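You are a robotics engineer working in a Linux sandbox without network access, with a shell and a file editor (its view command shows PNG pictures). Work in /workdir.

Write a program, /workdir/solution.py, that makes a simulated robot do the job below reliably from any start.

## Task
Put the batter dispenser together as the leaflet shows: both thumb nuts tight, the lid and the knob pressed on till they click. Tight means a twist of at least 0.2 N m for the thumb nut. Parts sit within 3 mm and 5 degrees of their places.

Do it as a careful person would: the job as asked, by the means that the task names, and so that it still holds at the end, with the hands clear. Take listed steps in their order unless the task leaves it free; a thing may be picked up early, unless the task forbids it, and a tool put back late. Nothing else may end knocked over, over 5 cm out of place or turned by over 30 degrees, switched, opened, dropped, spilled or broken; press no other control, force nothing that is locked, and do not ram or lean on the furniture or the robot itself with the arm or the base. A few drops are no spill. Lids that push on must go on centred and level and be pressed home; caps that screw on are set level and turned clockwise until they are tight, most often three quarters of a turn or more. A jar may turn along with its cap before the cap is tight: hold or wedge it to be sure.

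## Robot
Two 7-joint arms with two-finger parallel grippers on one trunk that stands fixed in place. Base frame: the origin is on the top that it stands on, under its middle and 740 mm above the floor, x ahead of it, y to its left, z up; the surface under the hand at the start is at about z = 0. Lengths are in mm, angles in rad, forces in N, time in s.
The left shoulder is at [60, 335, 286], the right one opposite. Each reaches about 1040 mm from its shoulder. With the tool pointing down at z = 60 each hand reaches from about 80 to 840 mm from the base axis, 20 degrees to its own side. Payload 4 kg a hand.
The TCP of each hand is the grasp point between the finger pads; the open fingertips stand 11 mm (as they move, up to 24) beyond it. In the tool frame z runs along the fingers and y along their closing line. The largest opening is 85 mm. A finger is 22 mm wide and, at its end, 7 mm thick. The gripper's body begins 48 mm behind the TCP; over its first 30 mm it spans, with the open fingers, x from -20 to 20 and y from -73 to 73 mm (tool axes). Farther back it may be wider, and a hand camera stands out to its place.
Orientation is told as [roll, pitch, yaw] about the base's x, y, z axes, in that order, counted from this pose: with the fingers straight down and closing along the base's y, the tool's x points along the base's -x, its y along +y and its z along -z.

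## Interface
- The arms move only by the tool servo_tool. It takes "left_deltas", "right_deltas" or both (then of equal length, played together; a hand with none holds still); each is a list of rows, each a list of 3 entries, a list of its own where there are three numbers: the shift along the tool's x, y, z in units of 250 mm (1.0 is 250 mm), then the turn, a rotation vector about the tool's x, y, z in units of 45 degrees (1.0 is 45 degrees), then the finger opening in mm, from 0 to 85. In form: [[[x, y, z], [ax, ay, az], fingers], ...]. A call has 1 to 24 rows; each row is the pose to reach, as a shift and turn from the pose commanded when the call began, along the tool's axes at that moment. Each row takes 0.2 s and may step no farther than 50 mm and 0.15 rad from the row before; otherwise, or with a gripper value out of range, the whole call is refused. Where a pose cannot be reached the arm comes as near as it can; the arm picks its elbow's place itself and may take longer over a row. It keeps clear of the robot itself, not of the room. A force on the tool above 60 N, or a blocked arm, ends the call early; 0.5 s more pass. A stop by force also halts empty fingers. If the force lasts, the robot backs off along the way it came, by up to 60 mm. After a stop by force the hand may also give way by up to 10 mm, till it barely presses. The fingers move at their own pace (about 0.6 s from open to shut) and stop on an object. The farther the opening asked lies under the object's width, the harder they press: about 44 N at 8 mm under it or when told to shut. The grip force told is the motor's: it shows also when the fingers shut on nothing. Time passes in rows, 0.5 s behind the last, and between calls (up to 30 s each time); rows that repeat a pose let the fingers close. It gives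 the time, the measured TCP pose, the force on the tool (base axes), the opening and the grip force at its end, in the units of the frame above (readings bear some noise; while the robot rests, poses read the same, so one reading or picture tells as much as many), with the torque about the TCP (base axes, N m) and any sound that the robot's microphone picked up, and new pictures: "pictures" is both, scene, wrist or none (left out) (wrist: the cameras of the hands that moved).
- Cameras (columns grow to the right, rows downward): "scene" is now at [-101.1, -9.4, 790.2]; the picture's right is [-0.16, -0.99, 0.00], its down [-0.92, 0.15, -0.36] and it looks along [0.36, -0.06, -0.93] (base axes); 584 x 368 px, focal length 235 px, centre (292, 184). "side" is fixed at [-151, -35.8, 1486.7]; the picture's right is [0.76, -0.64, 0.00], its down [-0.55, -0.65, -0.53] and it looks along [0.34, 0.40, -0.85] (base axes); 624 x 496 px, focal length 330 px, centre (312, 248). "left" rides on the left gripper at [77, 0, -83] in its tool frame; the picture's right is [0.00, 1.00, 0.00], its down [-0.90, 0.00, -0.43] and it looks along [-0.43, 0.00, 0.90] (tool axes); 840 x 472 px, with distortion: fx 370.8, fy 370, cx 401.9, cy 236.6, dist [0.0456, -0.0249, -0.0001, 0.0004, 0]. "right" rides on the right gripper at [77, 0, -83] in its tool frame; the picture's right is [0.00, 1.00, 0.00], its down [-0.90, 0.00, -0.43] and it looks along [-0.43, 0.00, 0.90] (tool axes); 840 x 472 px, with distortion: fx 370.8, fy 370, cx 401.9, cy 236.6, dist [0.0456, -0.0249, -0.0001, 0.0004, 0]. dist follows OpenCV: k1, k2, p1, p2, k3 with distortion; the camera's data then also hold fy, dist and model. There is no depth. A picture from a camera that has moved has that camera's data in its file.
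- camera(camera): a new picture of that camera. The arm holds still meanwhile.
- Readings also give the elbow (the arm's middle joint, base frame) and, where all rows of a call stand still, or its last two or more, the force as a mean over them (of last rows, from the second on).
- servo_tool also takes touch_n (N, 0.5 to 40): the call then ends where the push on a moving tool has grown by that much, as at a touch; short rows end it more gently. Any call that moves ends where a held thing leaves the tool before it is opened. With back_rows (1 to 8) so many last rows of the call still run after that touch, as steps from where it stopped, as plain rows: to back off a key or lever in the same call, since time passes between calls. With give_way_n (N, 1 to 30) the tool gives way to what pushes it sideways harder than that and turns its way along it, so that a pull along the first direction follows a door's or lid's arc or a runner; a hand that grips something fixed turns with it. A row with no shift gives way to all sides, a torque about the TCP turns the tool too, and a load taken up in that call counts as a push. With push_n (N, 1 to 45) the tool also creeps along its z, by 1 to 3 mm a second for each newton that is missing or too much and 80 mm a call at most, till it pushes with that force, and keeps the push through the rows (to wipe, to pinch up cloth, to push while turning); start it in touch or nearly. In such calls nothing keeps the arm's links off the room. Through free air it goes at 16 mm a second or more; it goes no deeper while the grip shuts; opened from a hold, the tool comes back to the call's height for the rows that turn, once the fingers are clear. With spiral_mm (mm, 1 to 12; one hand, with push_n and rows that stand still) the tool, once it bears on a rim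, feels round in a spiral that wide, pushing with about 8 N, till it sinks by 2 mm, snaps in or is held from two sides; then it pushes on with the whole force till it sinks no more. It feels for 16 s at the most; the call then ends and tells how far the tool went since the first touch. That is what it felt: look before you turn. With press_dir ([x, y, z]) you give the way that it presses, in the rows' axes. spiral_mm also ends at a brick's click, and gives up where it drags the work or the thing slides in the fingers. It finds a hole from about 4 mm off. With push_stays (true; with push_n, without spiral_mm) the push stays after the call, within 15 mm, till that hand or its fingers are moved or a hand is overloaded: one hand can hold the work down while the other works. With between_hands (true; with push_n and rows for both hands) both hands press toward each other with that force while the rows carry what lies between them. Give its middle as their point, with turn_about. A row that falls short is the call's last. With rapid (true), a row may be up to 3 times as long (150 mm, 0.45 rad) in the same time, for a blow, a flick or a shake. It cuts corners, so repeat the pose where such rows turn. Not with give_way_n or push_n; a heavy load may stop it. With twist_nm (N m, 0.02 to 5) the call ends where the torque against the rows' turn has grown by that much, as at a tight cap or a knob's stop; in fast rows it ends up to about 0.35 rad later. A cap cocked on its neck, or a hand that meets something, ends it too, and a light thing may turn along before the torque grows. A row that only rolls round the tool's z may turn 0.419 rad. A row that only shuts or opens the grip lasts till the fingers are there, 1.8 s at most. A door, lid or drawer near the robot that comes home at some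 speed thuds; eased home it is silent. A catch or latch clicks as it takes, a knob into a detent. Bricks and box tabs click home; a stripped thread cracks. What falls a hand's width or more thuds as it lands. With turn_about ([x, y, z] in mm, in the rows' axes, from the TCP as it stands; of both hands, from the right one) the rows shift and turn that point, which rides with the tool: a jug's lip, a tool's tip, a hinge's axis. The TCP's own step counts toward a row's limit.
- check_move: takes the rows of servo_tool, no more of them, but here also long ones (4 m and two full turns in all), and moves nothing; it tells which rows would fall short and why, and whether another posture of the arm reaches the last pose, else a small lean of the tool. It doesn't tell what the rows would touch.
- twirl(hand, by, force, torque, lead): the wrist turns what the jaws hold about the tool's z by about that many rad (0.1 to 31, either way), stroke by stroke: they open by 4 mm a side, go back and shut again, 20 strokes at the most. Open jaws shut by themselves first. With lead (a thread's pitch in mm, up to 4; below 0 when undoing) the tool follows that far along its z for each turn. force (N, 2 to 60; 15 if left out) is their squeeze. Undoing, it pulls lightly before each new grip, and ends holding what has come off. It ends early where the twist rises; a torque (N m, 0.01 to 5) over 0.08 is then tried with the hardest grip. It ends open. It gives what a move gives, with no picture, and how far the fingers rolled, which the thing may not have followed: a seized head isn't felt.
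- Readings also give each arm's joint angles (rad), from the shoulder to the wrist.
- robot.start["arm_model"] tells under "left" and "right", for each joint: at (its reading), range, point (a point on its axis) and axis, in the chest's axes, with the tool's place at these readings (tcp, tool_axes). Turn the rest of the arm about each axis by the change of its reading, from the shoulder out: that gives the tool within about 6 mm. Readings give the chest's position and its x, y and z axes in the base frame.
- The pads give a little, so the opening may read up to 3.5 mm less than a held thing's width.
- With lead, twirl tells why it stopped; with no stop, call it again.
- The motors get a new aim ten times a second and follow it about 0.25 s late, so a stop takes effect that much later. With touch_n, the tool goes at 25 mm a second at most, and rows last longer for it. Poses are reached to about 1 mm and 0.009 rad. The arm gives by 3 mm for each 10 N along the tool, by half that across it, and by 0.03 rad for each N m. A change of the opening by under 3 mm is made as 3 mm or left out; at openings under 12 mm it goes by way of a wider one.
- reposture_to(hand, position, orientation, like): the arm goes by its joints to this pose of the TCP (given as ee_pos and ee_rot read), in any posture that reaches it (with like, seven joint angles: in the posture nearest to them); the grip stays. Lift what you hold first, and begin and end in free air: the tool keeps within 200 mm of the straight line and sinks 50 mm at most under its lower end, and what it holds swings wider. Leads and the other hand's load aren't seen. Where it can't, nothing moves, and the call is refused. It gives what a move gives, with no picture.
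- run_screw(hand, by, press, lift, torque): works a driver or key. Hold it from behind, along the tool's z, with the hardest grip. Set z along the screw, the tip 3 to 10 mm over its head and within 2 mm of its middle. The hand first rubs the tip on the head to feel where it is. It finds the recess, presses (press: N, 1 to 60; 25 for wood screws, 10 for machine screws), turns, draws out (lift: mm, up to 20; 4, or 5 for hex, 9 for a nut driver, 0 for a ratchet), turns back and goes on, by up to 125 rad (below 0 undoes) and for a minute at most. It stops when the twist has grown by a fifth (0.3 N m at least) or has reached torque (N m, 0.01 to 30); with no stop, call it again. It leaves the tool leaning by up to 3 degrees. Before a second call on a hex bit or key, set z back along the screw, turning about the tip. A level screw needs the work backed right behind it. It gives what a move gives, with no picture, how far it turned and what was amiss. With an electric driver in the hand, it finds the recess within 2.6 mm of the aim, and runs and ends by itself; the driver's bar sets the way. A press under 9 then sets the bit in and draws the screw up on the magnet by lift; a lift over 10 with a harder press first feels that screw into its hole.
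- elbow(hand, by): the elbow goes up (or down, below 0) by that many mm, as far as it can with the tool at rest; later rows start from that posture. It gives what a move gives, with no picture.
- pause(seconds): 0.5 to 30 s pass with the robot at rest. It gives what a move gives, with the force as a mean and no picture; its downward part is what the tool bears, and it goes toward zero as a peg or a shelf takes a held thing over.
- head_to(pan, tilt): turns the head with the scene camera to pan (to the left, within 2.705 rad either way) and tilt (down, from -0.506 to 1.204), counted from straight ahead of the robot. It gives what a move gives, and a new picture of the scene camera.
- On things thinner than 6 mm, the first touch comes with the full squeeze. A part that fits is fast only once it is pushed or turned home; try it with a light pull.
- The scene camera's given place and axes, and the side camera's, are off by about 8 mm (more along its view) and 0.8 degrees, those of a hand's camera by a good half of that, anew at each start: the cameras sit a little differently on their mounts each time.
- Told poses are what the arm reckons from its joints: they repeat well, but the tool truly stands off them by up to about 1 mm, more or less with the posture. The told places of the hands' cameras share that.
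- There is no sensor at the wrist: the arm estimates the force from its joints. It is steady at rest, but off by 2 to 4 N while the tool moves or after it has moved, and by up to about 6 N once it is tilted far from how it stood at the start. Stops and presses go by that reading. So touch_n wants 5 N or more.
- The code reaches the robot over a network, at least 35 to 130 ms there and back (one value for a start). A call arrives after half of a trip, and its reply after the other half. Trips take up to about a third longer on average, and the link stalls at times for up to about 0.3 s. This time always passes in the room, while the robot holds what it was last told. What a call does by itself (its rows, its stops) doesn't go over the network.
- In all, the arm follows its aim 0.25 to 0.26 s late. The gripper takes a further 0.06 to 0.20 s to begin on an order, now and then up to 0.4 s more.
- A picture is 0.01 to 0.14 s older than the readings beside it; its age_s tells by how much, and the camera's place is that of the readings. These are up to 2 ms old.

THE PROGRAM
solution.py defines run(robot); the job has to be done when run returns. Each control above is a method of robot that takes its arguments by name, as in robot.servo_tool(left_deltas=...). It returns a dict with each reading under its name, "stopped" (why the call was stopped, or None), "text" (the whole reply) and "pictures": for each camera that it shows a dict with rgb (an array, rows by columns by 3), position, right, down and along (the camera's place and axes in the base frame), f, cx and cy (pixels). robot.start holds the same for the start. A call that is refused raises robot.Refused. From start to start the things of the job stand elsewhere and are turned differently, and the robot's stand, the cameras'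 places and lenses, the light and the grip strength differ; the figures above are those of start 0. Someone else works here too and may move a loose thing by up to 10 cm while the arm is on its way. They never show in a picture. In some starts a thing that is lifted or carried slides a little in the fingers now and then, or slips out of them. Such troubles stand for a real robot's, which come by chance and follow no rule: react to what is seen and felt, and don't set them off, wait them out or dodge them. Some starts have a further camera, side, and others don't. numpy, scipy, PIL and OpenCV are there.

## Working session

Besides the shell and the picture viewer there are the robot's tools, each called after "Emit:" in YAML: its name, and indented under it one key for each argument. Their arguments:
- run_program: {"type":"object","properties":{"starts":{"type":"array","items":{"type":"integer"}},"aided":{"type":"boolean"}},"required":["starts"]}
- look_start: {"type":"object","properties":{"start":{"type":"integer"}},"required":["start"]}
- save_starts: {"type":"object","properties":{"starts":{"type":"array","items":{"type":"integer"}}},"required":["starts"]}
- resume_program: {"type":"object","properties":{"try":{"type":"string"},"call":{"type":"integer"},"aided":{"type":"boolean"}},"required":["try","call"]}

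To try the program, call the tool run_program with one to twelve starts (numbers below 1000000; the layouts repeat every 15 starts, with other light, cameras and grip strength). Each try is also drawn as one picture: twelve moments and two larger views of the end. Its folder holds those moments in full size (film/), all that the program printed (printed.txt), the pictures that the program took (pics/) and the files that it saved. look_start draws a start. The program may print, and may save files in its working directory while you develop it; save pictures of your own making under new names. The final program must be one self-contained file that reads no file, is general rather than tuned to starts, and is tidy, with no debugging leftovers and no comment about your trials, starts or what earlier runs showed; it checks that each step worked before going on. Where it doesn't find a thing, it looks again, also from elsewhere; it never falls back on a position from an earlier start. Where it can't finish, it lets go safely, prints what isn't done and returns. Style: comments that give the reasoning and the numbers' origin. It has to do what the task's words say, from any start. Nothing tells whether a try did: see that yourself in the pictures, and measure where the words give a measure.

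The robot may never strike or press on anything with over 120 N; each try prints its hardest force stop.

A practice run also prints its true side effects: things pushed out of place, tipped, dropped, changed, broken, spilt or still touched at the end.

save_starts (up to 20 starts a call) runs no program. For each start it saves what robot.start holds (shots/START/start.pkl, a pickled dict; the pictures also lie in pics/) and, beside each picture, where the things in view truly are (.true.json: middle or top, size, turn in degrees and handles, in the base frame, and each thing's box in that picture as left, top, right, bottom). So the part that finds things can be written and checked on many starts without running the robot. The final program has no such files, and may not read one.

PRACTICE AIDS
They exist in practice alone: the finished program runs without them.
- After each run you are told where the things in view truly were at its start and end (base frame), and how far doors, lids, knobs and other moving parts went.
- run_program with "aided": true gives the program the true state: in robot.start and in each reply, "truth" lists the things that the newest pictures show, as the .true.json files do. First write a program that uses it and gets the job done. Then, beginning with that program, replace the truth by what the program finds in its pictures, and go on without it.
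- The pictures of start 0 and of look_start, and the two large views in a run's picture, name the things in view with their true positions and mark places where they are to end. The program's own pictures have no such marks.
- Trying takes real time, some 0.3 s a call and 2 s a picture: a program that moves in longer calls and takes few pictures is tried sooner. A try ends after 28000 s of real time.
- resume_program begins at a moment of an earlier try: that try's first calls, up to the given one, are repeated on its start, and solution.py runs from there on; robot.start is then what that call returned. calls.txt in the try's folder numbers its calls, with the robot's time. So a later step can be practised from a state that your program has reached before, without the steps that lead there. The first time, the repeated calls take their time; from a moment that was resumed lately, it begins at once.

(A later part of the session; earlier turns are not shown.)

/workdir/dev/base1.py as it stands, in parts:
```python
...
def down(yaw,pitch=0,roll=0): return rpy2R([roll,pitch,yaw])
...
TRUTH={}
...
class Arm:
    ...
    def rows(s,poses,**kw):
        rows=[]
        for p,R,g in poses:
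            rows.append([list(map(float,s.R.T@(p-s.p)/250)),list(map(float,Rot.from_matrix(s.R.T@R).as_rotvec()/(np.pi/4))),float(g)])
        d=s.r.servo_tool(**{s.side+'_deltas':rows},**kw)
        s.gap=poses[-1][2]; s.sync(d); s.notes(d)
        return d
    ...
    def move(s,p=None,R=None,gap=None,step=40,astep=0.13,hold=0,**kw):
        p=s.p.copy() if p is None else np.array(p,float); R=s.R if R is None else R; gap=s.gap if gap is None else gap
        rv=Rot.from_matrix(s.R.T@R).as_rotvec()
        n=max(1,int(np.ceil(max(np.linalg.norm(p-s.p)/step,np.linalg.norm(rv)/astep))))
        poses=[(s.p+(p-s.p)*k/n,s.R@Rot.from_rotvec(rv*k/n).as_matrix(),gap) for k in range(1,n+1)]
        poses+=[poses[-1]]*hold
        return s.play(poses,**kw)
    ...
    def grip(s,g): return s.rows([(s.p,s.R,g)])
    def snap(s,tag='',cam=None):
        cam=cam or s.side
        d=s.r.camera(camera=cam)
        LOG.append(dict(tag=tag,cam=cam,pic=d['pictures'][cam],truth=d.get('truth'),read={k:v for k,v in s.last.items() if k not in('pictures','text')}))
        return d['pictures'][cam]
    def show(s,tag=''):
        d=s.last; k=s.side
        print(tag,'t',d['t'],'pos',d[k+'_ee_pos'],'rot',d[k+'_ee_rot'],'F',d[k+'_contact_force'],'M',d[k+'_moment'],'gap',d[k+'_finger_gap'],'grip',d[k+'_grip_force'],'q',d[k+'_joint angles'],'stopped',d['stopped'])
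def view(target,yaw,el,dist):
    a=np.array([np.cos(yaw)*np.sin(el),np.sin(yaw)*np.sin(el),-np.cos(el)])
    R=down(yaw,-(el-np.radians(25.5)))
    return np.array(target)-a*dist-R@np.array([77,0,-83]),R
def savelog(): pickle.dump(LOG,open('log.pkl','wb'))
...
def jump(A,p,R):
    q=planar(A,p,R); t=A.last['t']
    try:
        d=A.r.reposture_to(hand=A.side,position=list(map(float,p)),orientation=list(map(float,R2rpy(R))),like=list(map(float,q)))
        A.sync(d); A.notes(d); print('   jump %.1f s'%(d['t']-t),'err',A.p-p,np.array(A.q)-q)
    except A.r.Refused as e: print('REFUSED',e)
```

```bash
cd /workdir; cat runs/008_start0/calls.txt | cut -c1-160 | sed -n 118,200p; cat dev/pr.sh; bash dev/pr.sh runs/008_start0 | cut -c1-260 | head -80
```

```text
118 547.8 s servo_tool
119 549.0 s servo_tool
120 549.1 s camera
121 551.9 s servo_tool
122 552.9 s servo_tool
123 554.3 s servo_tool
124 554.4 s camera
125 560.0 s reposture_to
126 560.1 s camera
127 560.9 s servo_tool
128 563.5 s reposture_to
129 565.9 s servo_tool
130 567.3 s servo_tool
131 568.3 s servo_tool
132 569.9 s servo_tool
133 570.0 s camera
134 571.5 s servo_tool
135 574.3 s reposture_to
136 575.3 s servo_tool
137 576.5 s servo_tool
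138 576.6 s camera
139 579.5 s servo_tool
140 580.6 s servo_tool
141 582.0 s servo_tool
142 582.1 s camera
143 583.3 s servo_tool
144 586.4 s reposture_to
145 587.8 s servo_tool
146 589.2 s servo_tool
147 590.4 s servo_tool
148 592.2 s servo_tool
149 592.4 s camera
150 593.8 s servo_tool
151 596.4 s reposture_to
152 597.6 s servo_tool
153 598.8 s servo_tool
154 598.9 s camera
155 602.1 s servo_tool
156 603.2 s servo_tool
157 604.6 s servo_tool
158 604.7 s camera
159 605.5 s servo_tool
160 608.5 s reposture_to
161 610.5 s servo_tool
162 611.9 s servo_tool
163 613.1 s servo_tool
164 614.7 s servo_tool
165 614.8 s camera
166 617.2 s servo_tool
167 620.3 s reposture_to
168 621.3 s servo_tool
169 622.5 s servo_tool
170 622.6 s camera
171 625.0 s servo_tool
172 626.0 s servo_tool
173 627.4 s servo_tool
174 627.5 s camera
175 628.4 s servo_tool
176 631.0 s reposture_to
177 632.4 s servo_tool
178 633.9 s servo_tool
179 635.1 s servo_tool
180 636.8 s servo_tool
181 636.9 s camera
182 638.6 s servo_tool
183 641.3 s reposture_to
184 642.3 s servo_tool
185 643.5 s servo_tool
186 643.6 s camera
187 646.4 s servo_tool
188 647.5 s servo_tool
189 648.9 s servo_tool
190 649.0 s camera
191 649.8 s servo_tool
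192 650.6 s servo_tool
193 653.2 s reposture_to
194 655.4 s servo_tool
195 656.8 s servo_tool
196 657.8 s servo_tool
197 659.5 s servo_tool
198 659.6 s camera
199 661.4 s servo_tool
200 663.8 s reposture_to
sed 's/ q \[.*\] stopped.*//; s/ rot \[[^]]*\]//; s/; the commanded pose now.*//' $1/printed.txt | cut -c 1-250
   jump 2.6 s err [0.1 0.1 0.1] [-0.01  0.   -0.02 -0.    0.01  0.   -0.01]
at t 567.3 pos [603.6, 124.1, 23.9] F [-0.3, -0.1, 1.8] M [-0.01, -0.2, 0.13] gap 56.1 grip 0.0
grip t 568.3 pos [603.5, 124.2, 23.8] F [-0.6, -0.1, 1.5] M [-0.02, -0.22, 0.12] gap 40.5 grip 1.6
lifted t 569.9 pos [603.5, 124.2, 69.1] F [-1.0, 0.9, 1.1] M [-0.14, -0.18, -0.07] gap 40.5 grip 0.4
   jump 2.8 s err [ 0.2  0.3 -0.1] [-0.02 -0.   -0.01 -0.    0.   -0.    0.01]
over t 576.5 pos [369.2, 145.6, 160.5] F [-0.1, -0.3, 1.7] M [0.13, -0.07, 0.08] gap 40.5 grip 1.1
     truth seal ring [369.0, 145.0, 138.0] [134.0, 142.0] -64.0 0
   NOTE stopped in row 11 (left hand): the force on the tool changed by as much as was asked
down 120.3 t 579.5 pos [368.8, 145.8, 132.9] F [-0.2, 0.1, 3.2] M [0.03, -0.33, 0.16] gap 41.1 grip 6.4
     truth seal ring [369.0, 146.0, 113.0] [102.0, 123.0] -62.0 16
   jump 3.1 s err [ 0.16 -0.25  0.5 ] [-0.03 -0.   -0.02 -0.   -0.   -0.    0.01]
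at t 589.2 pos [163.7, 141.7, 103.8] F [-0.4, 1.2, 1.5] M [-0.21, -0.1, 0.25] gap 23.5 grip 0.1
grip t 590.4 pos [164.0, 141.6, 104.3] F [-1.8, 1.7, 2.1] M [-0.29, -0.45, 0.21] gap 5.3 grip 42.1
lifted t 592.2 pos [164.1, 141.4, 149.3] F [0.2, 2.3, -1.5] M [-0.17, -0.06, 0.08] gap 5.3 grip 41.4
   jump 2.6 s err [0.36 0.15 0.  ] [ 0.01  0.    0.02 -0.   -0.    0.    0.01]
over t 598.8 pos [390.5, 181.7, 237.9] F [-0.4, 0.5, -0.1] M [0.04, -0.16, 0.1] gap 5.3 grip 42.1
     truth hopper [368.0, 147.0, 183.0] [133.0, 234.0] -139.0 1
   NOTE stopped in row 12 (left hand): the force on the tool changed by as much as was asked
down 208.0 t 602.1 pos [391.0, 181.8, 208.8] F [-1.0, 0.0, -0.5] M [0.06, -0.3, 0.08] gap 5.3 grip 42.1
     truth hopper [370.0, 147.0, 154.0] [104.0, 204.0] -138.0 0
   jump 3.0 s err [ 0.  -0.6  0.7] [-0.01  0.01 -0.03 -0.01  0.02  0.01 -0.01]
at t 611.9 pos [234.1, -229.1, 36.5] F [-2.6, 0.2, 1.3] M [0.01, -0.47, 0.1] gap 36.1 grip 0.0
grip t 613.1 pos [234.2, -229.0, 36.3] F [-2.6, 0.4, 1.3] M [-0.02, -0.46, 0.11] gap 18.7 grip 43.6
lifted t 614.7 pos [233.7, -228.7, 81.5] F [-0.1, 0.7, 1.2] M [-0.04, -0.07, -0.08] gap 18.7 grip 44.3
   jump 3.1 s err [ 0.1 -0.2 -0.8] [ 0.02  0.    0.02 -0.   -0.    0.    0.01]
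over t 622.5 pos [369.2, 146.8, 255.0] F [-0.5, 0.1, 1.9] M [-0.07, -0.11, 0.15] gap 18.7 grip 44.1
     truth strainer [369.0, 147.0, 233.0] [219.0, 247.0] 174.0 0
   NOTE stopped in row 9 (left hand): the force on the tool changed by as much as was asked
down 190.0 t 625.0 pos [370.0, 145.2, 239.6] F [0.7, -0.4, 2.1] M [0.0, 0.03, 0.13] gap 18.7 grip 44.0
     truth strainer [371.0, 148.0, 173.0] [126.0, 219.0] 165.0 44
   jump 2.6 s err [0.1 1.  0.6] [-0.02 -0.   -0.03  0.    0.01 -0.   -0.  ]
at t 633.9 pos [339.8, -74.5, 144.5] F [0.0, 0.2, 2.6] M [-0.04, -0.14, 0.04] gap 29.9 grip 0.1
grip t 635.1 pos [340.3, -74.5, 144.3] F [1.6, 0.2, 2.3] M [0.02, 0.07, 0.1] gap 7.3 grip 43.2
lifted t 636.8 pos [339.9, -74.4, 189.5] F [-0.9, 0.2, -1.1] M [-0.02, -0.32, 0.0] gap 7.3 grip 43.2
   jump 2.7 s err [ 0.  -0.6 -0.3] [ 0.02 -0.    0.03  0.   -0.   -0.    0.  ]
over t 643.5 pos [369.4, 146.3, 343.2] F [-1.2, 0.4, 1.3] M [0.03, -0.35, 0.11] gap 7.3 grip 43.3
     truth valve rod [368.0, 147.0, 271.0] [199.0, 343.0] 63.0 0
   NOTE stopped in row 11 (left hand): the force on the tool changed by as much as was asked
down 253.0 t 646.4 pos [368.6, 144.9, 319.6] F [-1.5, -1.0, 3.3] M [-0.12, -0.1, 0.12] gap 7.3 grip 43.4
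   NOTE heard: thud
     truth valve rod [336.0, 317.0, 9.0] [-1.0, 19.0] -169.0 90
   jump 2.6 s err [ 0.2 -0.7 -0.2] [-0.03  0.   -0.04 -0.    0.01 -0.   -0.01]
at t 656.8 pos [211.5, -76.3, 38.1] F [0.6, 0.0, 0.4] M [0.03, -0.08, 0.21] gap 29.9 grip 0.0
grip t 657.8 pos [211.4, -76.3, 38.2] F [1.0, 0.1, 0.9] M [0.04, 0.01, 0.08] gap 14.7 grip 16.8
lifted t 659.5 pos [211.4, -76.5, 83.4] F [-1.5, 0.5, 1.0] M [-0.08, -0.24, 0.04] gap 14.7 grip 16.4
   jump 2.4 s err [ 0.2 -0.2 -0.3] [ 0.05  0.    0.05 -0.   -0.    0.    0.01]
over t 666.0 pos [368.3, 145.5, 303.4] F [-0.2, 0.1, 1.4] M [0.0, -0.13, 0.12] gap 14.7 grip 17.2
     truth spring [368.0, 146.0, 281.0] [265.0, 297.0] 6.0 0
down 233.0 t 672.4 pos [368.2, 146.1, 228.8] F [-0.5, 1.0, 2.8] M [-0.26, -0.16, 0.18] gap 14.7 grip 16.6
     truth spring [367.0, 136.0, 192.0] [174.0, 209.0] -4.0 39
   jump 7.9 s err [-0.2 -0.4 -0.1] [-0.02  0.   -0.02 -0.    0.01  0.   -0.01]
at t 687.5 pos [80.0, -95.0, 37.4] F [-0.1, 1.6, 1.6] M [-0.15, -0.05, 0.19] gap 44.0 grip 0.1
grip t 688.6 pos [80.5, -95.1, 37.5] F [-0.3, 1.0, 1.1] M [-0.08, -0.08, 0.21] gap 29.7 grip 44.0
lifted t 690.2 pos [80.5, -95.3, 82.9] F [-0.1, 0.5, 0.1] M [-0.1, -0.08, 0.07] gap 29.7 grip 44.0
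   NOTE heard: thud
   NOTE stopped (left hand): the held thing left the tool; the commanded pose is now the measured one
   jump 3.4 s err [-181.3 -203.4    1. ] [ 0.7   0.11 -0.01 -0.14  0.    0.03 -1.8 ]
over t 699.4 pos [369.0, 146.1, 305.0] F [-2.3, -0.2, 0.7] M [-0.03, -0.62, 0.04] gap 0.0 grip 34.7
     truth hopper lid [190.0, -46.0, 17.0] [0.0, 33.0] 112.0 0
down 235.0 t 705.8 pos [368.3, 146.3, 231.0] F [-2.1, 0.9, 1.8] M [-0.1, -0.34, 0.19] gap 0.0 grip 35.0
push t 708.8 pos [369.3, 144.7, 209.1] F [-5.6, 1.7, 23.4] M [0.02, -0.11, 0.24] gap 0.0 grip 35.3
     truth hopper lid [190.0, -46.0, 17.0] [0.0, 33.0] 112.0 0
     truth hopper lid [190.0, -46.0, 17.0] [0.0, 33.0] 112.0 0
     truth valve rod [327.0, 315.0, 8.0] [-5.0, 20.0] -169.0 89
   jump 4.3 s err [ 0.4 -0.1 -0.3] [-0.01  0.01 -0.05 -0.01  0.04  0.01 -0.01]
at t 720.5 pos [704.2, 186.2, 36.4] F [-0.7, -1.3, 3.1] M [0.17, -0.21, 0.04] gap 44.4 grip 0.1
grip t 722.0 pos [704.3, 186.6, 36.6] F [0.6, 0.8, 1.5] M [-0.13, -0.06, 0.09] gap 27.3 grip 43.6
lifted t 723.6 pos [704.8, 186.6, 81.4] F [-1.5, 1.1, -0.7] M [-0.07, -0.35, -0.08] gap 27.3 grip 43.6
   jump 2.7 s err [-0.2  0.  -0.3] [-0.03  0.   -0.04 -0.    0.01  0.   -0.01]
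   jump 1.7 s err [-0.3 -0.1 -0.1] [-0.04  0.   -0.04 -0.    0.   -0.    0.  ]
over t 732.9 pos [369.2, 145.9, 307.7] F [0.7, 2.6, 2.0] M [-0.35, 0.03, 0.26] gap 26.8 grip 43.8
     truth lift knob [369.0, 146.0, 286.0] [272.0, 300.0] -3.0 0
down 273.0 t 736.2 pos [369.4, 146.0, 269.1] F [0.0, 2.0, 3.3] M [-0.23, -0.12, 0.1] gap 26.8 grip 43.5
push t 739.2 pos [370.6, 146.1, 223.5] F [-3.6, 1.9, 23.5] M [0.24, -0.21, 0.16] gap 26.8 grip 43.9
     truth lift knob [370.0, 147.0, 201.0] [187.0, 216.0] -3.0 1
   jump 3.1 s err [-0.02 -0.4   0.1 ] [-0.   -0.   -0.    0.    0.07  0.33  0.01]
   jump 4.8 s err [ 0.16 -0.4   0.4 ] [-0.15  0.01 -0.18 -0.   -0.27  0.15  0.01]
     truth dispenser stand [369.0, 147.0, 48.0] [0.0, 95.0] 42.0 0
     truth drip tray [369.0, 147.0, 25.0] [16.0, 34.0] -138.0 0
     truth drip grid [368.0, 147.0, 34.0] [20.0, 48.0] 41.0 0
```

View /workdir/start0/pics/000_scene.png

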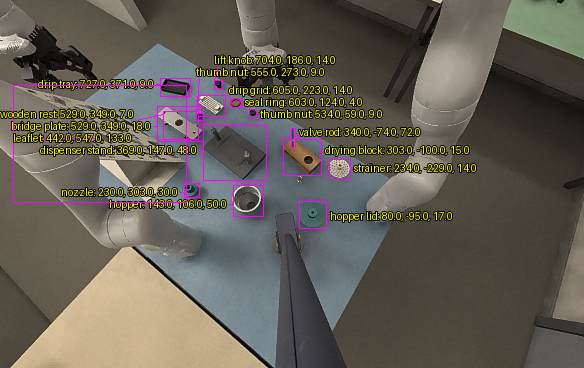

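```bash
cd /workdir; cat > dev/exp4.py <<'EOF'
def tip(g): return min(24,11+np.sqrt(57.05**2-(g/2-5)**2)-43)
def tr(n):
    t=TRUTH[n]; print('     truth',n,t['centre'],t['foot_top_z'],t['yaw'],t['tilt'])
def pick(A,xy,z,yaw,open_,shut,h=200):
    A.move(A.p+[0,0,max(0,h-A.p[2])]); A.gap=open_
    jump(A,[xy[0],xy[1],h],down(yaw)); A.move([xy[0],xy[1],z+40],down(yaw),hold=1); A.move([xy[0],xy[1],z],down(yaw),step=15,hold=1); A.show('at')
    A.grip(shut); A.show('grip'); A.move(A.p+[0,0,45],step=15,hold=2); A.show('lifted'); A.snap('held')
def place(A,xy,z,yaw,open_,name,h=200,over=25,release=True):
    A.move(A.p+[0,0,max(0,h-A.p[2])])
    jump(A,[xy[0],xy[1],h],down(yaw)); A.move([xy[0],xy[1],z+over],down(yaw),hold=1); A.move([xy[0],xy[1],z+over],down(yaw),hold=2); A.show('over'); A.snap('over '+name); tr(name)
    A.move([xy[0],xy[1],z-4],down(yaw),step=3,touch_n=7); A.show('down %.1f'%z); 
    for k in range(3):
        if A.p[2]<z+3: break
        d=A.rows([(A.p,A.R,A.gap)]*4,push_n=10,spiral_mm=4); A.show('spiral'); A.snap('spiral'); tr(name)
    if release:
        A.grip(open_); A.move(A.p+[0,0,50],step=15); A.snap('after '+name); tr(name)
def run(robot):
    L=Arm(robot,'left'); Rr=Arm(robot,'right'); rad=np.radians
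    c=np.array([369,146.])
    L.snap('x')
    pick(L,(234,-229),12+24,1.5,36,0,h=280); place(L,c,36+154,2.3,26,'strainer',h=280,over=65)
    c=np.array([370,147.])
    pick(L,(340,-74),120+24,1.8,30,0,h=280); place(L,c,144+109,2.3,20,'valve rod',h=360,over=90)
    L.move(L.p+[0,0,30])
    pick(L,(212,-76),14+24,1.8,30,11,h=320); place(L,c,38+185,2.3,24,'spring',h=320,over=80)
    pick(L,(80,-95),14+24,-2.5,44,0,h=320); place(L,c,38+217,2.3,40,'hopper lid',h=320,over=50,release=False)
    for k in range(14):
        L.move(L.p+[0,0,-2],hold=2); L.show('step')
        if L.F[2]>40: break
    L.snap('x');tr('hopper lid')
    L.grip(44); L.move(L.p+[0,0,70]); L.snap('lid'); tr('hopper lid'); tr('valve rod')
    pick(L,(704,186),12+24,2.5,44,0,h=250); L.move(L.p+[0,0,150]); jump(L,[500,150,320],down(2.4)); place(L,c,36+250,2.3,40,'lift knob',h=320,over=25,release=False)
    for k in range(14):
        L.move(L.p+[0,0,-2],hold=2); L.show('step')
        if L.F[2]>40: break
    L.grip(44); L.move(L.p+[0,0,70]); L.snap('knob')
    for yaw,el in ((2.3,45),(-2,45)):
        p,R=view([369,146,170],yaw,rad(el),300); jump(L,p,R); L.snap('end')
    for n in TRUTH: tr(n)
    savelog()
EOF
cat dev/base1.py dev/exp4.py > solution.py
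```

```text
(no output)
```

Emit:
resume_program:
  try: "runs/008_start0"
  call: 158
  aided: true

```text
start 0: the program ran to its end; ended at 875 s after 132 calls; force stops 0; side effects: none; picture: runs/009_start0/film.png
truly, at the start (base frame, mm): dispenser stand middle [369.0, 147.0, 48.0], turned 42.0 degrees; drip tray middle [727.0, 371.0, 9.0], turned -114.0 degrees; drip grid middle [605.0, 223.0, 14.0], turned 43.0 degrees; bridge plate middle [529.0, 349.0, 18.0], turned 45.0 degrees; nozzle middle [230.0, 303.0, 30.0], turned 110.0 degrees; seal ring middle [603.0, 124.0, 4.0], turned -65.0 degrees; hopper middle [143.0, 106.0, 50.0], turned -136.0 degrees; strainer middle [234.0, -229.0, 14.0], turned 128.0 degrees; valve rod middle [340.0, -74.0, 72.0], turned 35.0 degrees; thumb nut middle [555.0, 273.0, 9.0], turned 77.0 degrees; thumb nut middle [534.0, 59.0, 9.0], turned 36.0 degrees; hopper lid middle [80.0, -95.0, 17.0], turned 161.0 degrees; lift knob middle [704.0, 186.0, 14.0], turned 11.0 degrees; leaflet middle [442.0, 547.0, 133.0], turned 44.0 degrees; drying block middle [303.0, -100.0, 15.0], turned 35.0 degrees; wooden rest middle [529.0, 349.0, 7.0], turned 45.0 degrees
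truly, at the end (base frame, mm): dispenser stand middle [369.0, 147.0, 48.0], turned 42.0 degrees; drip tray middle [369.0, 147.0, 25.0], turned -138.0 degrees; drip grid middle [368.0, 147.0, 34.0], turned 41.0 degrees; bridge plate middle [369.0, 147.0, 82.0], turned 42.0 degrees; nozzle middle [370.0, 146.0, 90.0], turned 106.0 degrees; seal ring middle [369.0, 145.0, 100.0], turned -75.0 degrees; hopper middle [370.0, 146.0, 154.0], turned -150.0 degrees; strainer middle [370.0, 146.0, 168.0], turned 152.0 degrees; valve rod middle [370.0, 146.0, 178.0], turned 55.0 degrees; thumb nut middle [430.0, 201.0, 95.0], turned 55.0 degrees; thumb nut middle [308.0, 92.0, 95.0], turned 26.0 degrees; hopper lid middle [370.0, 146.0, 213.0], turned 74.0 degrees; lift knob middle [370.0, 146.0, 252.0], turned -3.0 degrees; wooden rest middle [530.0, 349.0, 7.0], turned 45.0 degrees; leaflet middle [442.0, 547.0, 133.0], turned 44.0 degrees
] rot [-0.002, 0.005, 2.297] F [-0.8, 0.6, 18.2] M [-0.07, 0.02, 0.13] gap 26.8 grip 44.0 q [0.51, 0.162, -0.024, 1.791, 0.005, 1.183, 0.309] stopped None
step t 858.9 pos [371.1, 146.0, 274.2] rot [-0.002, 0.005, 2.297] F [-1.1, 0.4, 21.8] M [-0.09, 0.13, 0.1] gap 26.8 grip 43.5 q [0.51, 0.164, -0.024, 1.791, 0.003, 1.183, 0.311] stopped None
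step t 860.1 pos [371.1, 145.8, 274.2] rot [-0.003, 0.009, 2.297] F [-1.1, 0.4, 25.0] M [-0.08, 0.06, 0.08] gap 26.8 grip 42.9 q [0.51, 0.161, -0.024, 1.792, 0.003, 1.178, 0.311] stopped None
step t 861.3 pos [372.0, 145.4, 273.8] rot [-0.003, 0.012, 2.297] F [-1.9, 0.7, 27.4] M [-0.15, -0.02, 0.09] gap 26.8 grip 43.5 q [0.51, 0.161, -0.024, 1.794, 0.003, 1.173, 0.309] stopped None
step t 862.5 pos [372.5, 145.4, 273.6] rot [-0.005, 0.018, 2.297] F [-1.3, -0.5, 31.6] M [-0.01, 0.01, 0.07] gap 26.8 grip 44.0 q [0.508, 0.159, -0.024, 1.798, 0.003, 1.168, 0.312] stopped None
step t 863.7 pos [373.3, 144.4, 273.5] rot [-0.007, 0.023, 2.297] F [-1.5, -0.8, 35.5] M [-0.09, -0.17, 0.09] gap 26.8 grip 44.0 q [0.508, 0.159, -0.024, 1.799, 0.003, 1.161, 0.311] stopped None
step t 865.0 pos [373.5, 144.3, 272.7] rot [-0.005, 0.026, 2.297] F [-1.2, -0.6, 36.1] M [-0.25, -0.21, 0.16] gap 26.8 grip 43.6 q [0.506, 0.157, -0.024, 1.803, 0.002, 1.155, 0.312] stopped None
   jump 2.9 s err [-0.02 -0.3   0.1 ] [-0.01  0.   -0.02 -0.01  0.08  0.34  0.01]
   jump 4.7 s err [ 0.46  0.2  -0.2 ] [-0.15  0.01 -0.19 -0.   -0.27  0.14  0.01]
     truth dispenser stand [369.0, 147.0, 48.0] [0.0, 95.0] 42.0 0
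     truth drip tray [369.0, 147.0, 25.0] [16.0, 34.0] -138.0 0
     truth drip grid [368.0, 147.0, 34.0] [20.0, 48.0] 41.0 0
     truth bridge plate [369.0, 147.0, 82.0] [78.0, 86.0] 42.0 0
     truth nozzle [370.0, 146.0, 90.0] [60.0, 120.0] 106.0 0
     truth seal ring [369.0, 145.0, 100.0] [96.0, 104.0] -75.0 0
     truth hopper [370.0, 146.0, 154.0] [104.0, 204.0] -150.0 0
     truth strainer [370.0, 146.0, 168.0] [154.0, 182.0] 152.0 0
     truth valve rod [370.0, 146.0, 178.0] [106.0, 250.0] 55.0 0
     truth spring [357.0, 135.0, 174.0] [158.0, 190.0] -20.0 0
     truth thumb nut [308.0, 92.0, 95.0] [86.0, 104.0] 26.0 0
     truth hopper lid [370.0, 146.0, 213.0] [197.0, 230.0] 74.0 0
     truth lift knob [370.0, 146.0, 252.0] [238.0, 266.0] -3.0 0
     truth wooden rest [530.0, 349.0, 7.0] [0.0, 14.0] 45.0 0
     truth drying block [303.0, -99.0, 15.0] [0.0, 30.0] 35.0 0
     truth leaflet [442.0, 547.0, 133.0] [0.0, 265.0] 44.0 0
```

```bash
cd /workdir; bash dev/pr.sh runs/009_start0 | cut -c1-330 | head -90; ls runs/009_start0/pics
```

```text
   jump 3.0 s err [-0.6 -0.1  0.5] [-0.02  0.   -0.04 -0.    0.03  0.   -0.01]
at t 612.4 pos [234.8, -229.1, 35.7] F [-0.5, 1.2, 0.9] M [-0.23, -0.2, 0.19] gap 36.1 grip 0.1
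grip t 613.6 pos [234.8, -229.1, 35.9] F [-0.4, 1.0, 1.2] M [-0.19, -0.17, 0.16] gap 18.7 grip 43.4
lifted t 615.4 pos [234.8, -229.5, 81.2] F [1.1, 0.9, 1.4] M [-0.2, 0.08, -0.02] gap 18.7 grip 43.5
   jump 2.9 s err [-0.3 -0.3 -0.2] [ 0.04 -0.    0.04  0.   -0.   -0.    0.  ]
over t 622.4 pos [369.0, 145.3, 254.5] F [0.6, -0.3, -0.4] M [0.0, 0.07, 0.15] gap 18.7 grip 44.2
     truth strainer [369.0, 146.0, 233.0] [218.0, 247.0] 174.0 0
   NOTE stopped in row 8 (left hand): the force on the tool changed by as much as was asked
down 190.0 t 624.6 pos [369.1, 145.6, 239.3] F [0.4, 0.1, 2.2] M [-0.05, -0.05, 0.07] gap 18.7 grip 43.3
   NOTE the left tool went since the first touch: [-2.6, -6.4, -39.9]
   NOTE stopped in row 4 (left hand): it sank and bears again, or is held from two sides; the commanded pose is now the measured one
spiral t 632.3 pos [366.3, 139.0, 199.2] F [-1.3, -0.2, 1.8] M [0.08, -0.23, 0.14] gap 18.7 grip 44.0
     truth strainer [365.0, 137.0, 178.0] [159.0, 197.0] 173.0 7
   NOTE the left tool went since the first touch: [0.1, -0.4, -1.0]
spiral t 649.6 pos [366.9, 138.8, 198.2] F [0.7, 0.4, 11.2] M [0.17, 0.33, 0.13] gap 18.7 grip 44.0
     truth strainer [366.0, 137.0, 178.0] [159.0, 196.0] 168.0 6
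   NOTE the left tool went since the first touch: [0.0, -0.8, -0.7]
spiral t 666.7 pos [366.7, 137.8, 197.4] F [-0.4, 2.7, 9.9] M [0.08, 0.08, 0.08] gap 18.0 grip 43.9
     truth strainer [366.0, 136.0, 178.0] [160.0, 196.0] 158.0 6
     truth strainer [371.0, 148.0, 176.0] [152.0, 200.0] 158.0 15
   jump 2.0 s err [-0.1 -0.1 -0.1] [-0.02  0.   -0.03 -0.    0.02  0.   -0.01]
at t 675.4 pos [339.6, -74.3, 144.0] F [-0.7, 0.5, 0.8] M [-0.04, -0.13, 0.14] gap 29.9 grip 0.1
grip t 676.4 pos [339.7, -74.3, 144.1] F [-0.8, 0.6, 0.8] M [-0.04, -0.18, 0.16] gap 7.3 grip 43.5
lifted t 678.0 pos [339.6, -74.4, 189.2] F [0.1, -1.4, -1.0] M [0.14, -0.15, -0.1] gap 7.3 grip 43.6
   jump 1.9 s err [ 0.2  0.2 -0.1] [ 0.01 -0.    0.02  0.   -0.01 -0.    0.01]
over t 683.9 pos [370.8, 147.4, 343.0] F [-0.6, 0.1, 0.5] M [0.04, -0.15, 0.2] gap 7.3 grip 43.1
     truth valve rod [370.0, 148.0, 271.0] [199.0, 343.0] 63.0 0
   NOTE stopped in row 10 (left hand): the force on the tool changed by as much as was asked
down 253.0 t 686.7 pos [371.1, 147.3, 320.3] F [1.4, 0.8, 3.0] M [-0.04, 0.02, 0.14] gap 7.3 grip 43.1
   NOTE the left tool went since the first touch: [1.4, -1.1, -0.8]
spiral t 703.9 pos [372.0, 146.5, 319.3] F [-0.2, 3.0, 6.0] M [0.01, 0.06, 0.11] gap 6.8 grip 43.8
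     truth valve rod [372.0, 146.0, 248.0] [176.0, 320.0] 61.0 0
   NOTE the left tool went since the first touch: [1.9, -0.7, -0.7]
spiral t 720.8 pos [374.1, 145.7, 318.5] F [-0.6, 2.8, 9.7] M [-0.04, 0.11, 0.02] gap 6.8 grip 43.7
     truth valve rod [373.0, 146.0, 248.0] [175.0, 320.0] 61.0 1
   NOTE the left tool went since the first touch: [0.2, -0.3, -0.6]
spiral t 737.8 pos [374.1, 145.5, 318.0] F [-0.7, 1.4, 9.4] M [-0.06, -0.07, 0.06] gap 6.8 grip 43.8
     truth valve rod [373.0, 145.0, 247.0] [175.0, 320.0] 59.0 1
     truth valve rod [373.0, 152.0, 190.0] [118.0, 262.0] 67.0 14
   jump 2.5 s err [-0.1 -0.3 -0.1] [-0.04  0.   -0.05 -0.    0.02  0.   -0.01]
at t 748.8 pos [212.1, -76.7, 37.7] F [-2.1, 0.0, 1.3] M [0.03, -0.39, 0.13] gap 29.9 grip 0.1
grip t 750.3 pos [211.7, -76.8, 38.1] F [-1.1, -0.8, 0.7] M [0.06, -0.2, 0.01] gap 14.7 grip 16.7
lifted t 751.9 pos [211.7, -76.4, 83.2] F [0.4, 0.4, 1.4] M [-0.05, -0.15, -0.1] gap 14.7 grip 16.9
   jump 2.5 s err [0.4 0.1 0.2] [ 0.06  0.    0.07 -0.   -0.01  0.01  0.01]
over t 758.7 pos [370.1, 146.1, 303.2] F [0.8, 2.7, 2.5] M [-0.35, 0.08, 0.16] gap 14.3 grip 16.7
     truth spring [370.0, 146.0, 281.0] [265.0, 297.0] -5.0 0
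   NOTE stopped in row 5 (left hand): the force on the tool changed by as much as was asked
down 223.0 t 765.1 pos [370.3, 147.2, 238.9] F [-0.3, -0.5, 3.1] M [0.03, -0.07, 0.12] gap 14.3 grip 16.4
   NOTE the left tool went since the first touch: [-1.2, -1.2, -18.2]
   NOTE stopped in row 4 (left hand): it sank and bears again, or is held from two sides; the commanded pose is now the measured one
spiral t 770.2 pos [369.8, 145.5, 220.3] F [-3.0, 0.2, 3.2] M [-0.07, -0.44, 0.24] gap 14.3 grip 20.8
     truth spring [370.0, 146.0, 198.0] [182.0, 214.0] -5.0 1
     truth spring [365.0, 142.0, 178.0] [160.0, 195.0] -5.0 7
   jump 7.9 s err [0.3 0.  0. ] [-0.04  0.   -0.05 -0.    0.02  0.   -0.01]
at t 785.7 pos [80.2, -95.3, 38.3] F [0.0, 0.4, 1.1] M [-0.13, -0.03, 0.17] gap 44.9 grip 0.1
grip t 787.4 pos [80.2, -95.4, 38.6] F [0.4, 0.2, 1.0] M [-0.08, 0.03, 0.12] gap 29.7 grip 44.3
lifted t 789.0 pos [80.2, -95.3, 83.9] F [0.1, 0.1, 1.5] M [-0.1, -0.07, 0.04] gap 29.7 grip 44.0
   jump 7.9 s err [ 0.2  0.3 -0.4] [ 0.06 -0.    0.08  0.   -0.01  0.    0.02]
over t 801.1 pos [370.0, 146.8, 304.6] F [-0.3, -0.3, 2.1] M [0.11, -0.15, 0.1] gap 29.7 grip 44.2
     truth hopper lid [370.0, 147.0, 282.0] [266.0, 299.0] 76.0 0
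down 255.0 t 805.5 pos [369.8, 147.2, 250.4] F [-0.4, 1.9, 0.8] M [-0.22, -0.18, 0.18] gap 29.7 grip 43.4
step t 806.7 pos [370.4, 146.7, 249.2] F [-2.0, 0.5, 1.1] M [-0.1, -0.41, 0.18] gap 29.3 grip 43.8
step t 807.9 pos [370.2, 147.0, 247.3] F [-1.2, 0.8, 1.5] M [-0.15, -0.26, 0.12] gap 29.3 grip 43.9
step t 809.1 pos [370.3, 146.8, 245.0] F [-0.1, 1.7, 0.7] M [-0.24, -0.04, 0.18] gap 29.3 grip 44.0
step t 810.4 pos [370.2, 146.6, 243.0] F [-0.6, 1.1, 1.4] M [-0.08, -0.19, 0.2] gap 29.3 grip 44.2
step t 811.6 pos [370.4, 146.7, 241.4] F [-0.4, 0.0, 2.5] M [0.01, -0.11, 0.11] gap 29.3 grip 44.0
step t 812.8 pos [370.3, 146.7, 239.2] F [-0.6, -0.2, 1.7] M [-0.02, -0.1, 0.18] gap 29.3 grip 43.9
step t 814.0 pos [370.2, 146.5, 237.1] F [-1.1, -0.9, 1.2] M [0.1, -0.16, 0.17] gap 29.3 grip 43.4
step t 815.2 pos [369.9, 146.2, 236.7] F [-1.2, -0.8, 5.0] M [0.17, -0.06, 0.2] gap 29.3 grip 44.0
step t 816.4 pos [369.9, 145.8, 236.6] F [-1.5, -0.6, 8.0] M [0.13, -0.02, 0.18] gap 29.3 grip 44.4
step t 817.6 pos [370.1, 145.9, 236.5] F [-2.4, -0.9, 12.3] M [0.11, -0.04, 0.19] gap 29.3 grip 44.3
   NOTE heard: snap
step t 818.8 pos [370.2, 145.9, 235.3] F [-3.7, -0.5, 13.7] M [0.07, 0.04, 0.15] gap 29.3 grip 43.7
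step t 820.0 pos [370.4, 145.7, 235.3] F [-4.3, 0.0, 17.7] M [0.07, 0.02, 0.12] gap 29.3 grip 43.7
step t 821.3 pos [370.9, 145.3, 235.4] F [-4.8, 0.9, 21.5] M [0.01, -0.02, 0.13] gap 29.3 grip 43.7
step t 822.5 pos [371.2, 145.2, 235.1] F [-4.8, 1.5, 24.3] M [-0.06, -0.08, 0.16] gap 29.3 grip 43.3
     truth hopper lid [371.0, 145.0, 213.0] [196.0, 231.0] 75.0 1
     truth hopper lid [369.0, 146.0, 213.0] [197.0, 230.0] 75.0 0
     truth valve rod [369.0, 146.0, 178.0] [106.0, 250.0] 55.0 0
   jump 4.0 s err [ 0.6  0.3 -0.3] [ 0.01  0.    0.04 -0.01 -0.03  0.01  0.01]
at t 833.4 pos [704.2, 185.6, 36.1] F [-0.7, 0.6, 1.3] M [-0.14, -0.17, 0.12] gap 44.4 grip 0.1
grip t 834.6 pos [704.2, 185.6, 36.1] F [-0.7, 0.7, 1.2] M [-0.13, -0.18, 0.11] gap 27.3 grip 43.9
lifted t 836.2 pos [703.8, 185.9, 81.2] F [0.1, 0.9, 2.0] M [-0.16, -0.08, -0.01] gap 27.3 grip 44.0
   jump 2.7 s err [-0.2  0.2  0. ] [-0.03 -0.   -0.04  0.    0.02 -0.01 -0.01]
   jump 1.7 s err [ 0.2 -0.1  0.3] [-0.02  0.   -0.02 -0.    0.01  0.    0.  ]
over t 845.2 pos [370.2, 147.1, 311.1] F [-1.3, 0.7, 0.8] M [-0.15, -0.24, 0.18] gap 26.8 grip 44.0
     truth lift knob [371.0, 146.0, 289.0] [275.0, 303.0] -3.0 0
down 286.0 t 848.0 pos [369.7, 147.5, 281.1] F [-1.0, 0.0, 1.4] M [-0.1, -0.18, 0.27] gap 26.8 grip 43.8
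step t 849.2 pos [369.6, 146.9, 279.6] F [-1.1, -1.2, 2.2] M [0.12, -0.18, 0.25] gap 26.8 grip 43.9
step t 850.4 pos [369.3, 146.9, 277.6] F [-0.7, -0.4, 2.2] M [0.09, -0.18, 0.2] gap 26.8 grip 44.6
189_left.json
189_left.png
190_left.json
190_left.png
197_left.json
197_left.png
203_left.json
203_left.png
206_left.json
206_left.png
208_left.json
208_left.png
211_left.json
211_left.png
214_left.json
214_left.png
221_left.json
221_left.png
226_left.json
226_left.png
230_left.json
230_left.png
232_left.json
232_left.png
234_left.json
234_left.png
238_left.json
238_left.png
246_left.json
246_left.png
251_left.json
251_left.png
255_left.json
255_left.png
258_left.json
258_left.png
266_left.json
266_left.png
271_left.json
271_left.png
287_left.json
287_left.png
291_left.json
291_left.png
298_left.json
298_left.png
305_left.json
305_left.png
324_left.json
324_left.png
326_left.json
326_left.png
328_left.json
328_left.png
```

```bash
cd /workdir; bash dev/pr.sh runs/009_start0 | cut -c1-330 | sed -n 88,102p; cat dev/mont.py; cd runs/009_start0/pics; python /workdir/dev/mont.py /workdir/pics/m.png 3 0.75 203_left.png 206_left.png 208_left.png 211_left.png 214_left.png 226_left.png 238_left.png 251_left.png 258_left.png 271_left.png 291_left.png 305_left.png
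```

```text
down 286.0 t 848.0 pos [369.7, 147.5, 281.1] F [-1.0, 0.0, 1.4] M [-0.1, -0.18, 0.27] gap 26.8 grip 43.8
step t 849.2 pos [369.6, 146.9, 279.6] F [-1.1, -1.2, 2.2] M [0.12, -0.18, 0.25] gap 26.8 grip 43.9
step t 850.4 pos [369.3, 146.9, 277.6] F [-0.7, -0.4, 2.2] M [0.09, -0.18, 0.2] gap 26.8 grip 44.6
step t 851.6 pos [369.5, 147.1, 275.6] F [0.1, 0.3, 2.5] M [-0.05, -0.09, 0.17] gap 26.8 grip 43.3
step t 852.8 pos [369.8, 146.9, 275.4] F [0.3, 0.4, 6.6] M [-0.1, 0.0, 0.17] gap 26.8 grip 43.8
step t 854.0 pos [370.0, 146.4, 275.5] F [0.0, 0.7, 8.8] M [-0.11, -0.02, 0.14] gap 26.8 grip 43.5
step t 855.2 pos [370.0, 146.9, 275.4] F [-0.1, 0.5, 12.4] M [-0.13, 0.0, 0.13] gap 26.8 grip 43.8
step t 856.5 pos [370.5, 146.0, 275.2] F [-0.1, 0.3, 15.3] M [-0.06, -0.02, 0.17] gap 26.8 grip 44.0
   NOTE heard: snap
step t 857.7 pos [370.7, 146.1, 274.2] F [-0.8, 0.6, 18.2] M [-0.07, 0.02, 0.13] gap 26.8 grip 44.0
step t 858.9 pos [371.1, 146.0, 274.2] F [-1.1, 0.4, 21.8] M [-0.09, 0.13, 0.1] gap 26.8 grip 43.5
step t 860.1 pos [371.1, 145.8, 274.2] F [-1.1, 0.4, 25.0] M [-0.08, 0.06, 0.08] gap 26.8 grip 42.9
step t 861.3 pos [372.0, 145.4, 273.8] F [-1.9, 0.7, 27.4] M [-0.15, -0.02, 0.09] gap 26.8 grip 43.5
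step t 862.5 pos [372.5, 145.4, 273.6] F [-1.3, -0.5, 31.6] M [-0.01, 0.01, 0.07] gap 26.8 grip 44.0
step t 863.7 pos [373.3, 144.4, 273.5] F [-1.5, -0.8, 35.5] M [-0.09, -0.17, 0.09] gap 26.8 grip 44.0
import sys,cv2,numpy as np,os
# mont.py out cols scale files...
out,cols,sc=sys.argv[1],int(sys.argv[2]),float(sys.argv[3])
ims=[]
for f in sys.argv[4:]:
    i=cv2.resize(cv2.imread(f),None,fx=sc,fy=sc,interpolation=cv2.INTER_AREA if sc<1 else cv2.INTER_CUBIC)
    cv2.putText(i,'/'.join(f.split('/')[-3::2])[-34:],(3,14),0,0.5,(0,255,255),1); ims.append(i)
h=max(i.shape[0] for i in ims); w=max(i.shape[1] for i in ims)
ims=[cv2.copyMakeBorder(i,0,h-i.shape[0],0,w-i.shape[1],0) for i in ims]
while len(ims)%cols: ims.append(ims[0]*0)
cv2.imwrite(out,np.vstack([np.hstack(ims[r:r+cols]) for r in range(0,len(ims),cols)]))
```

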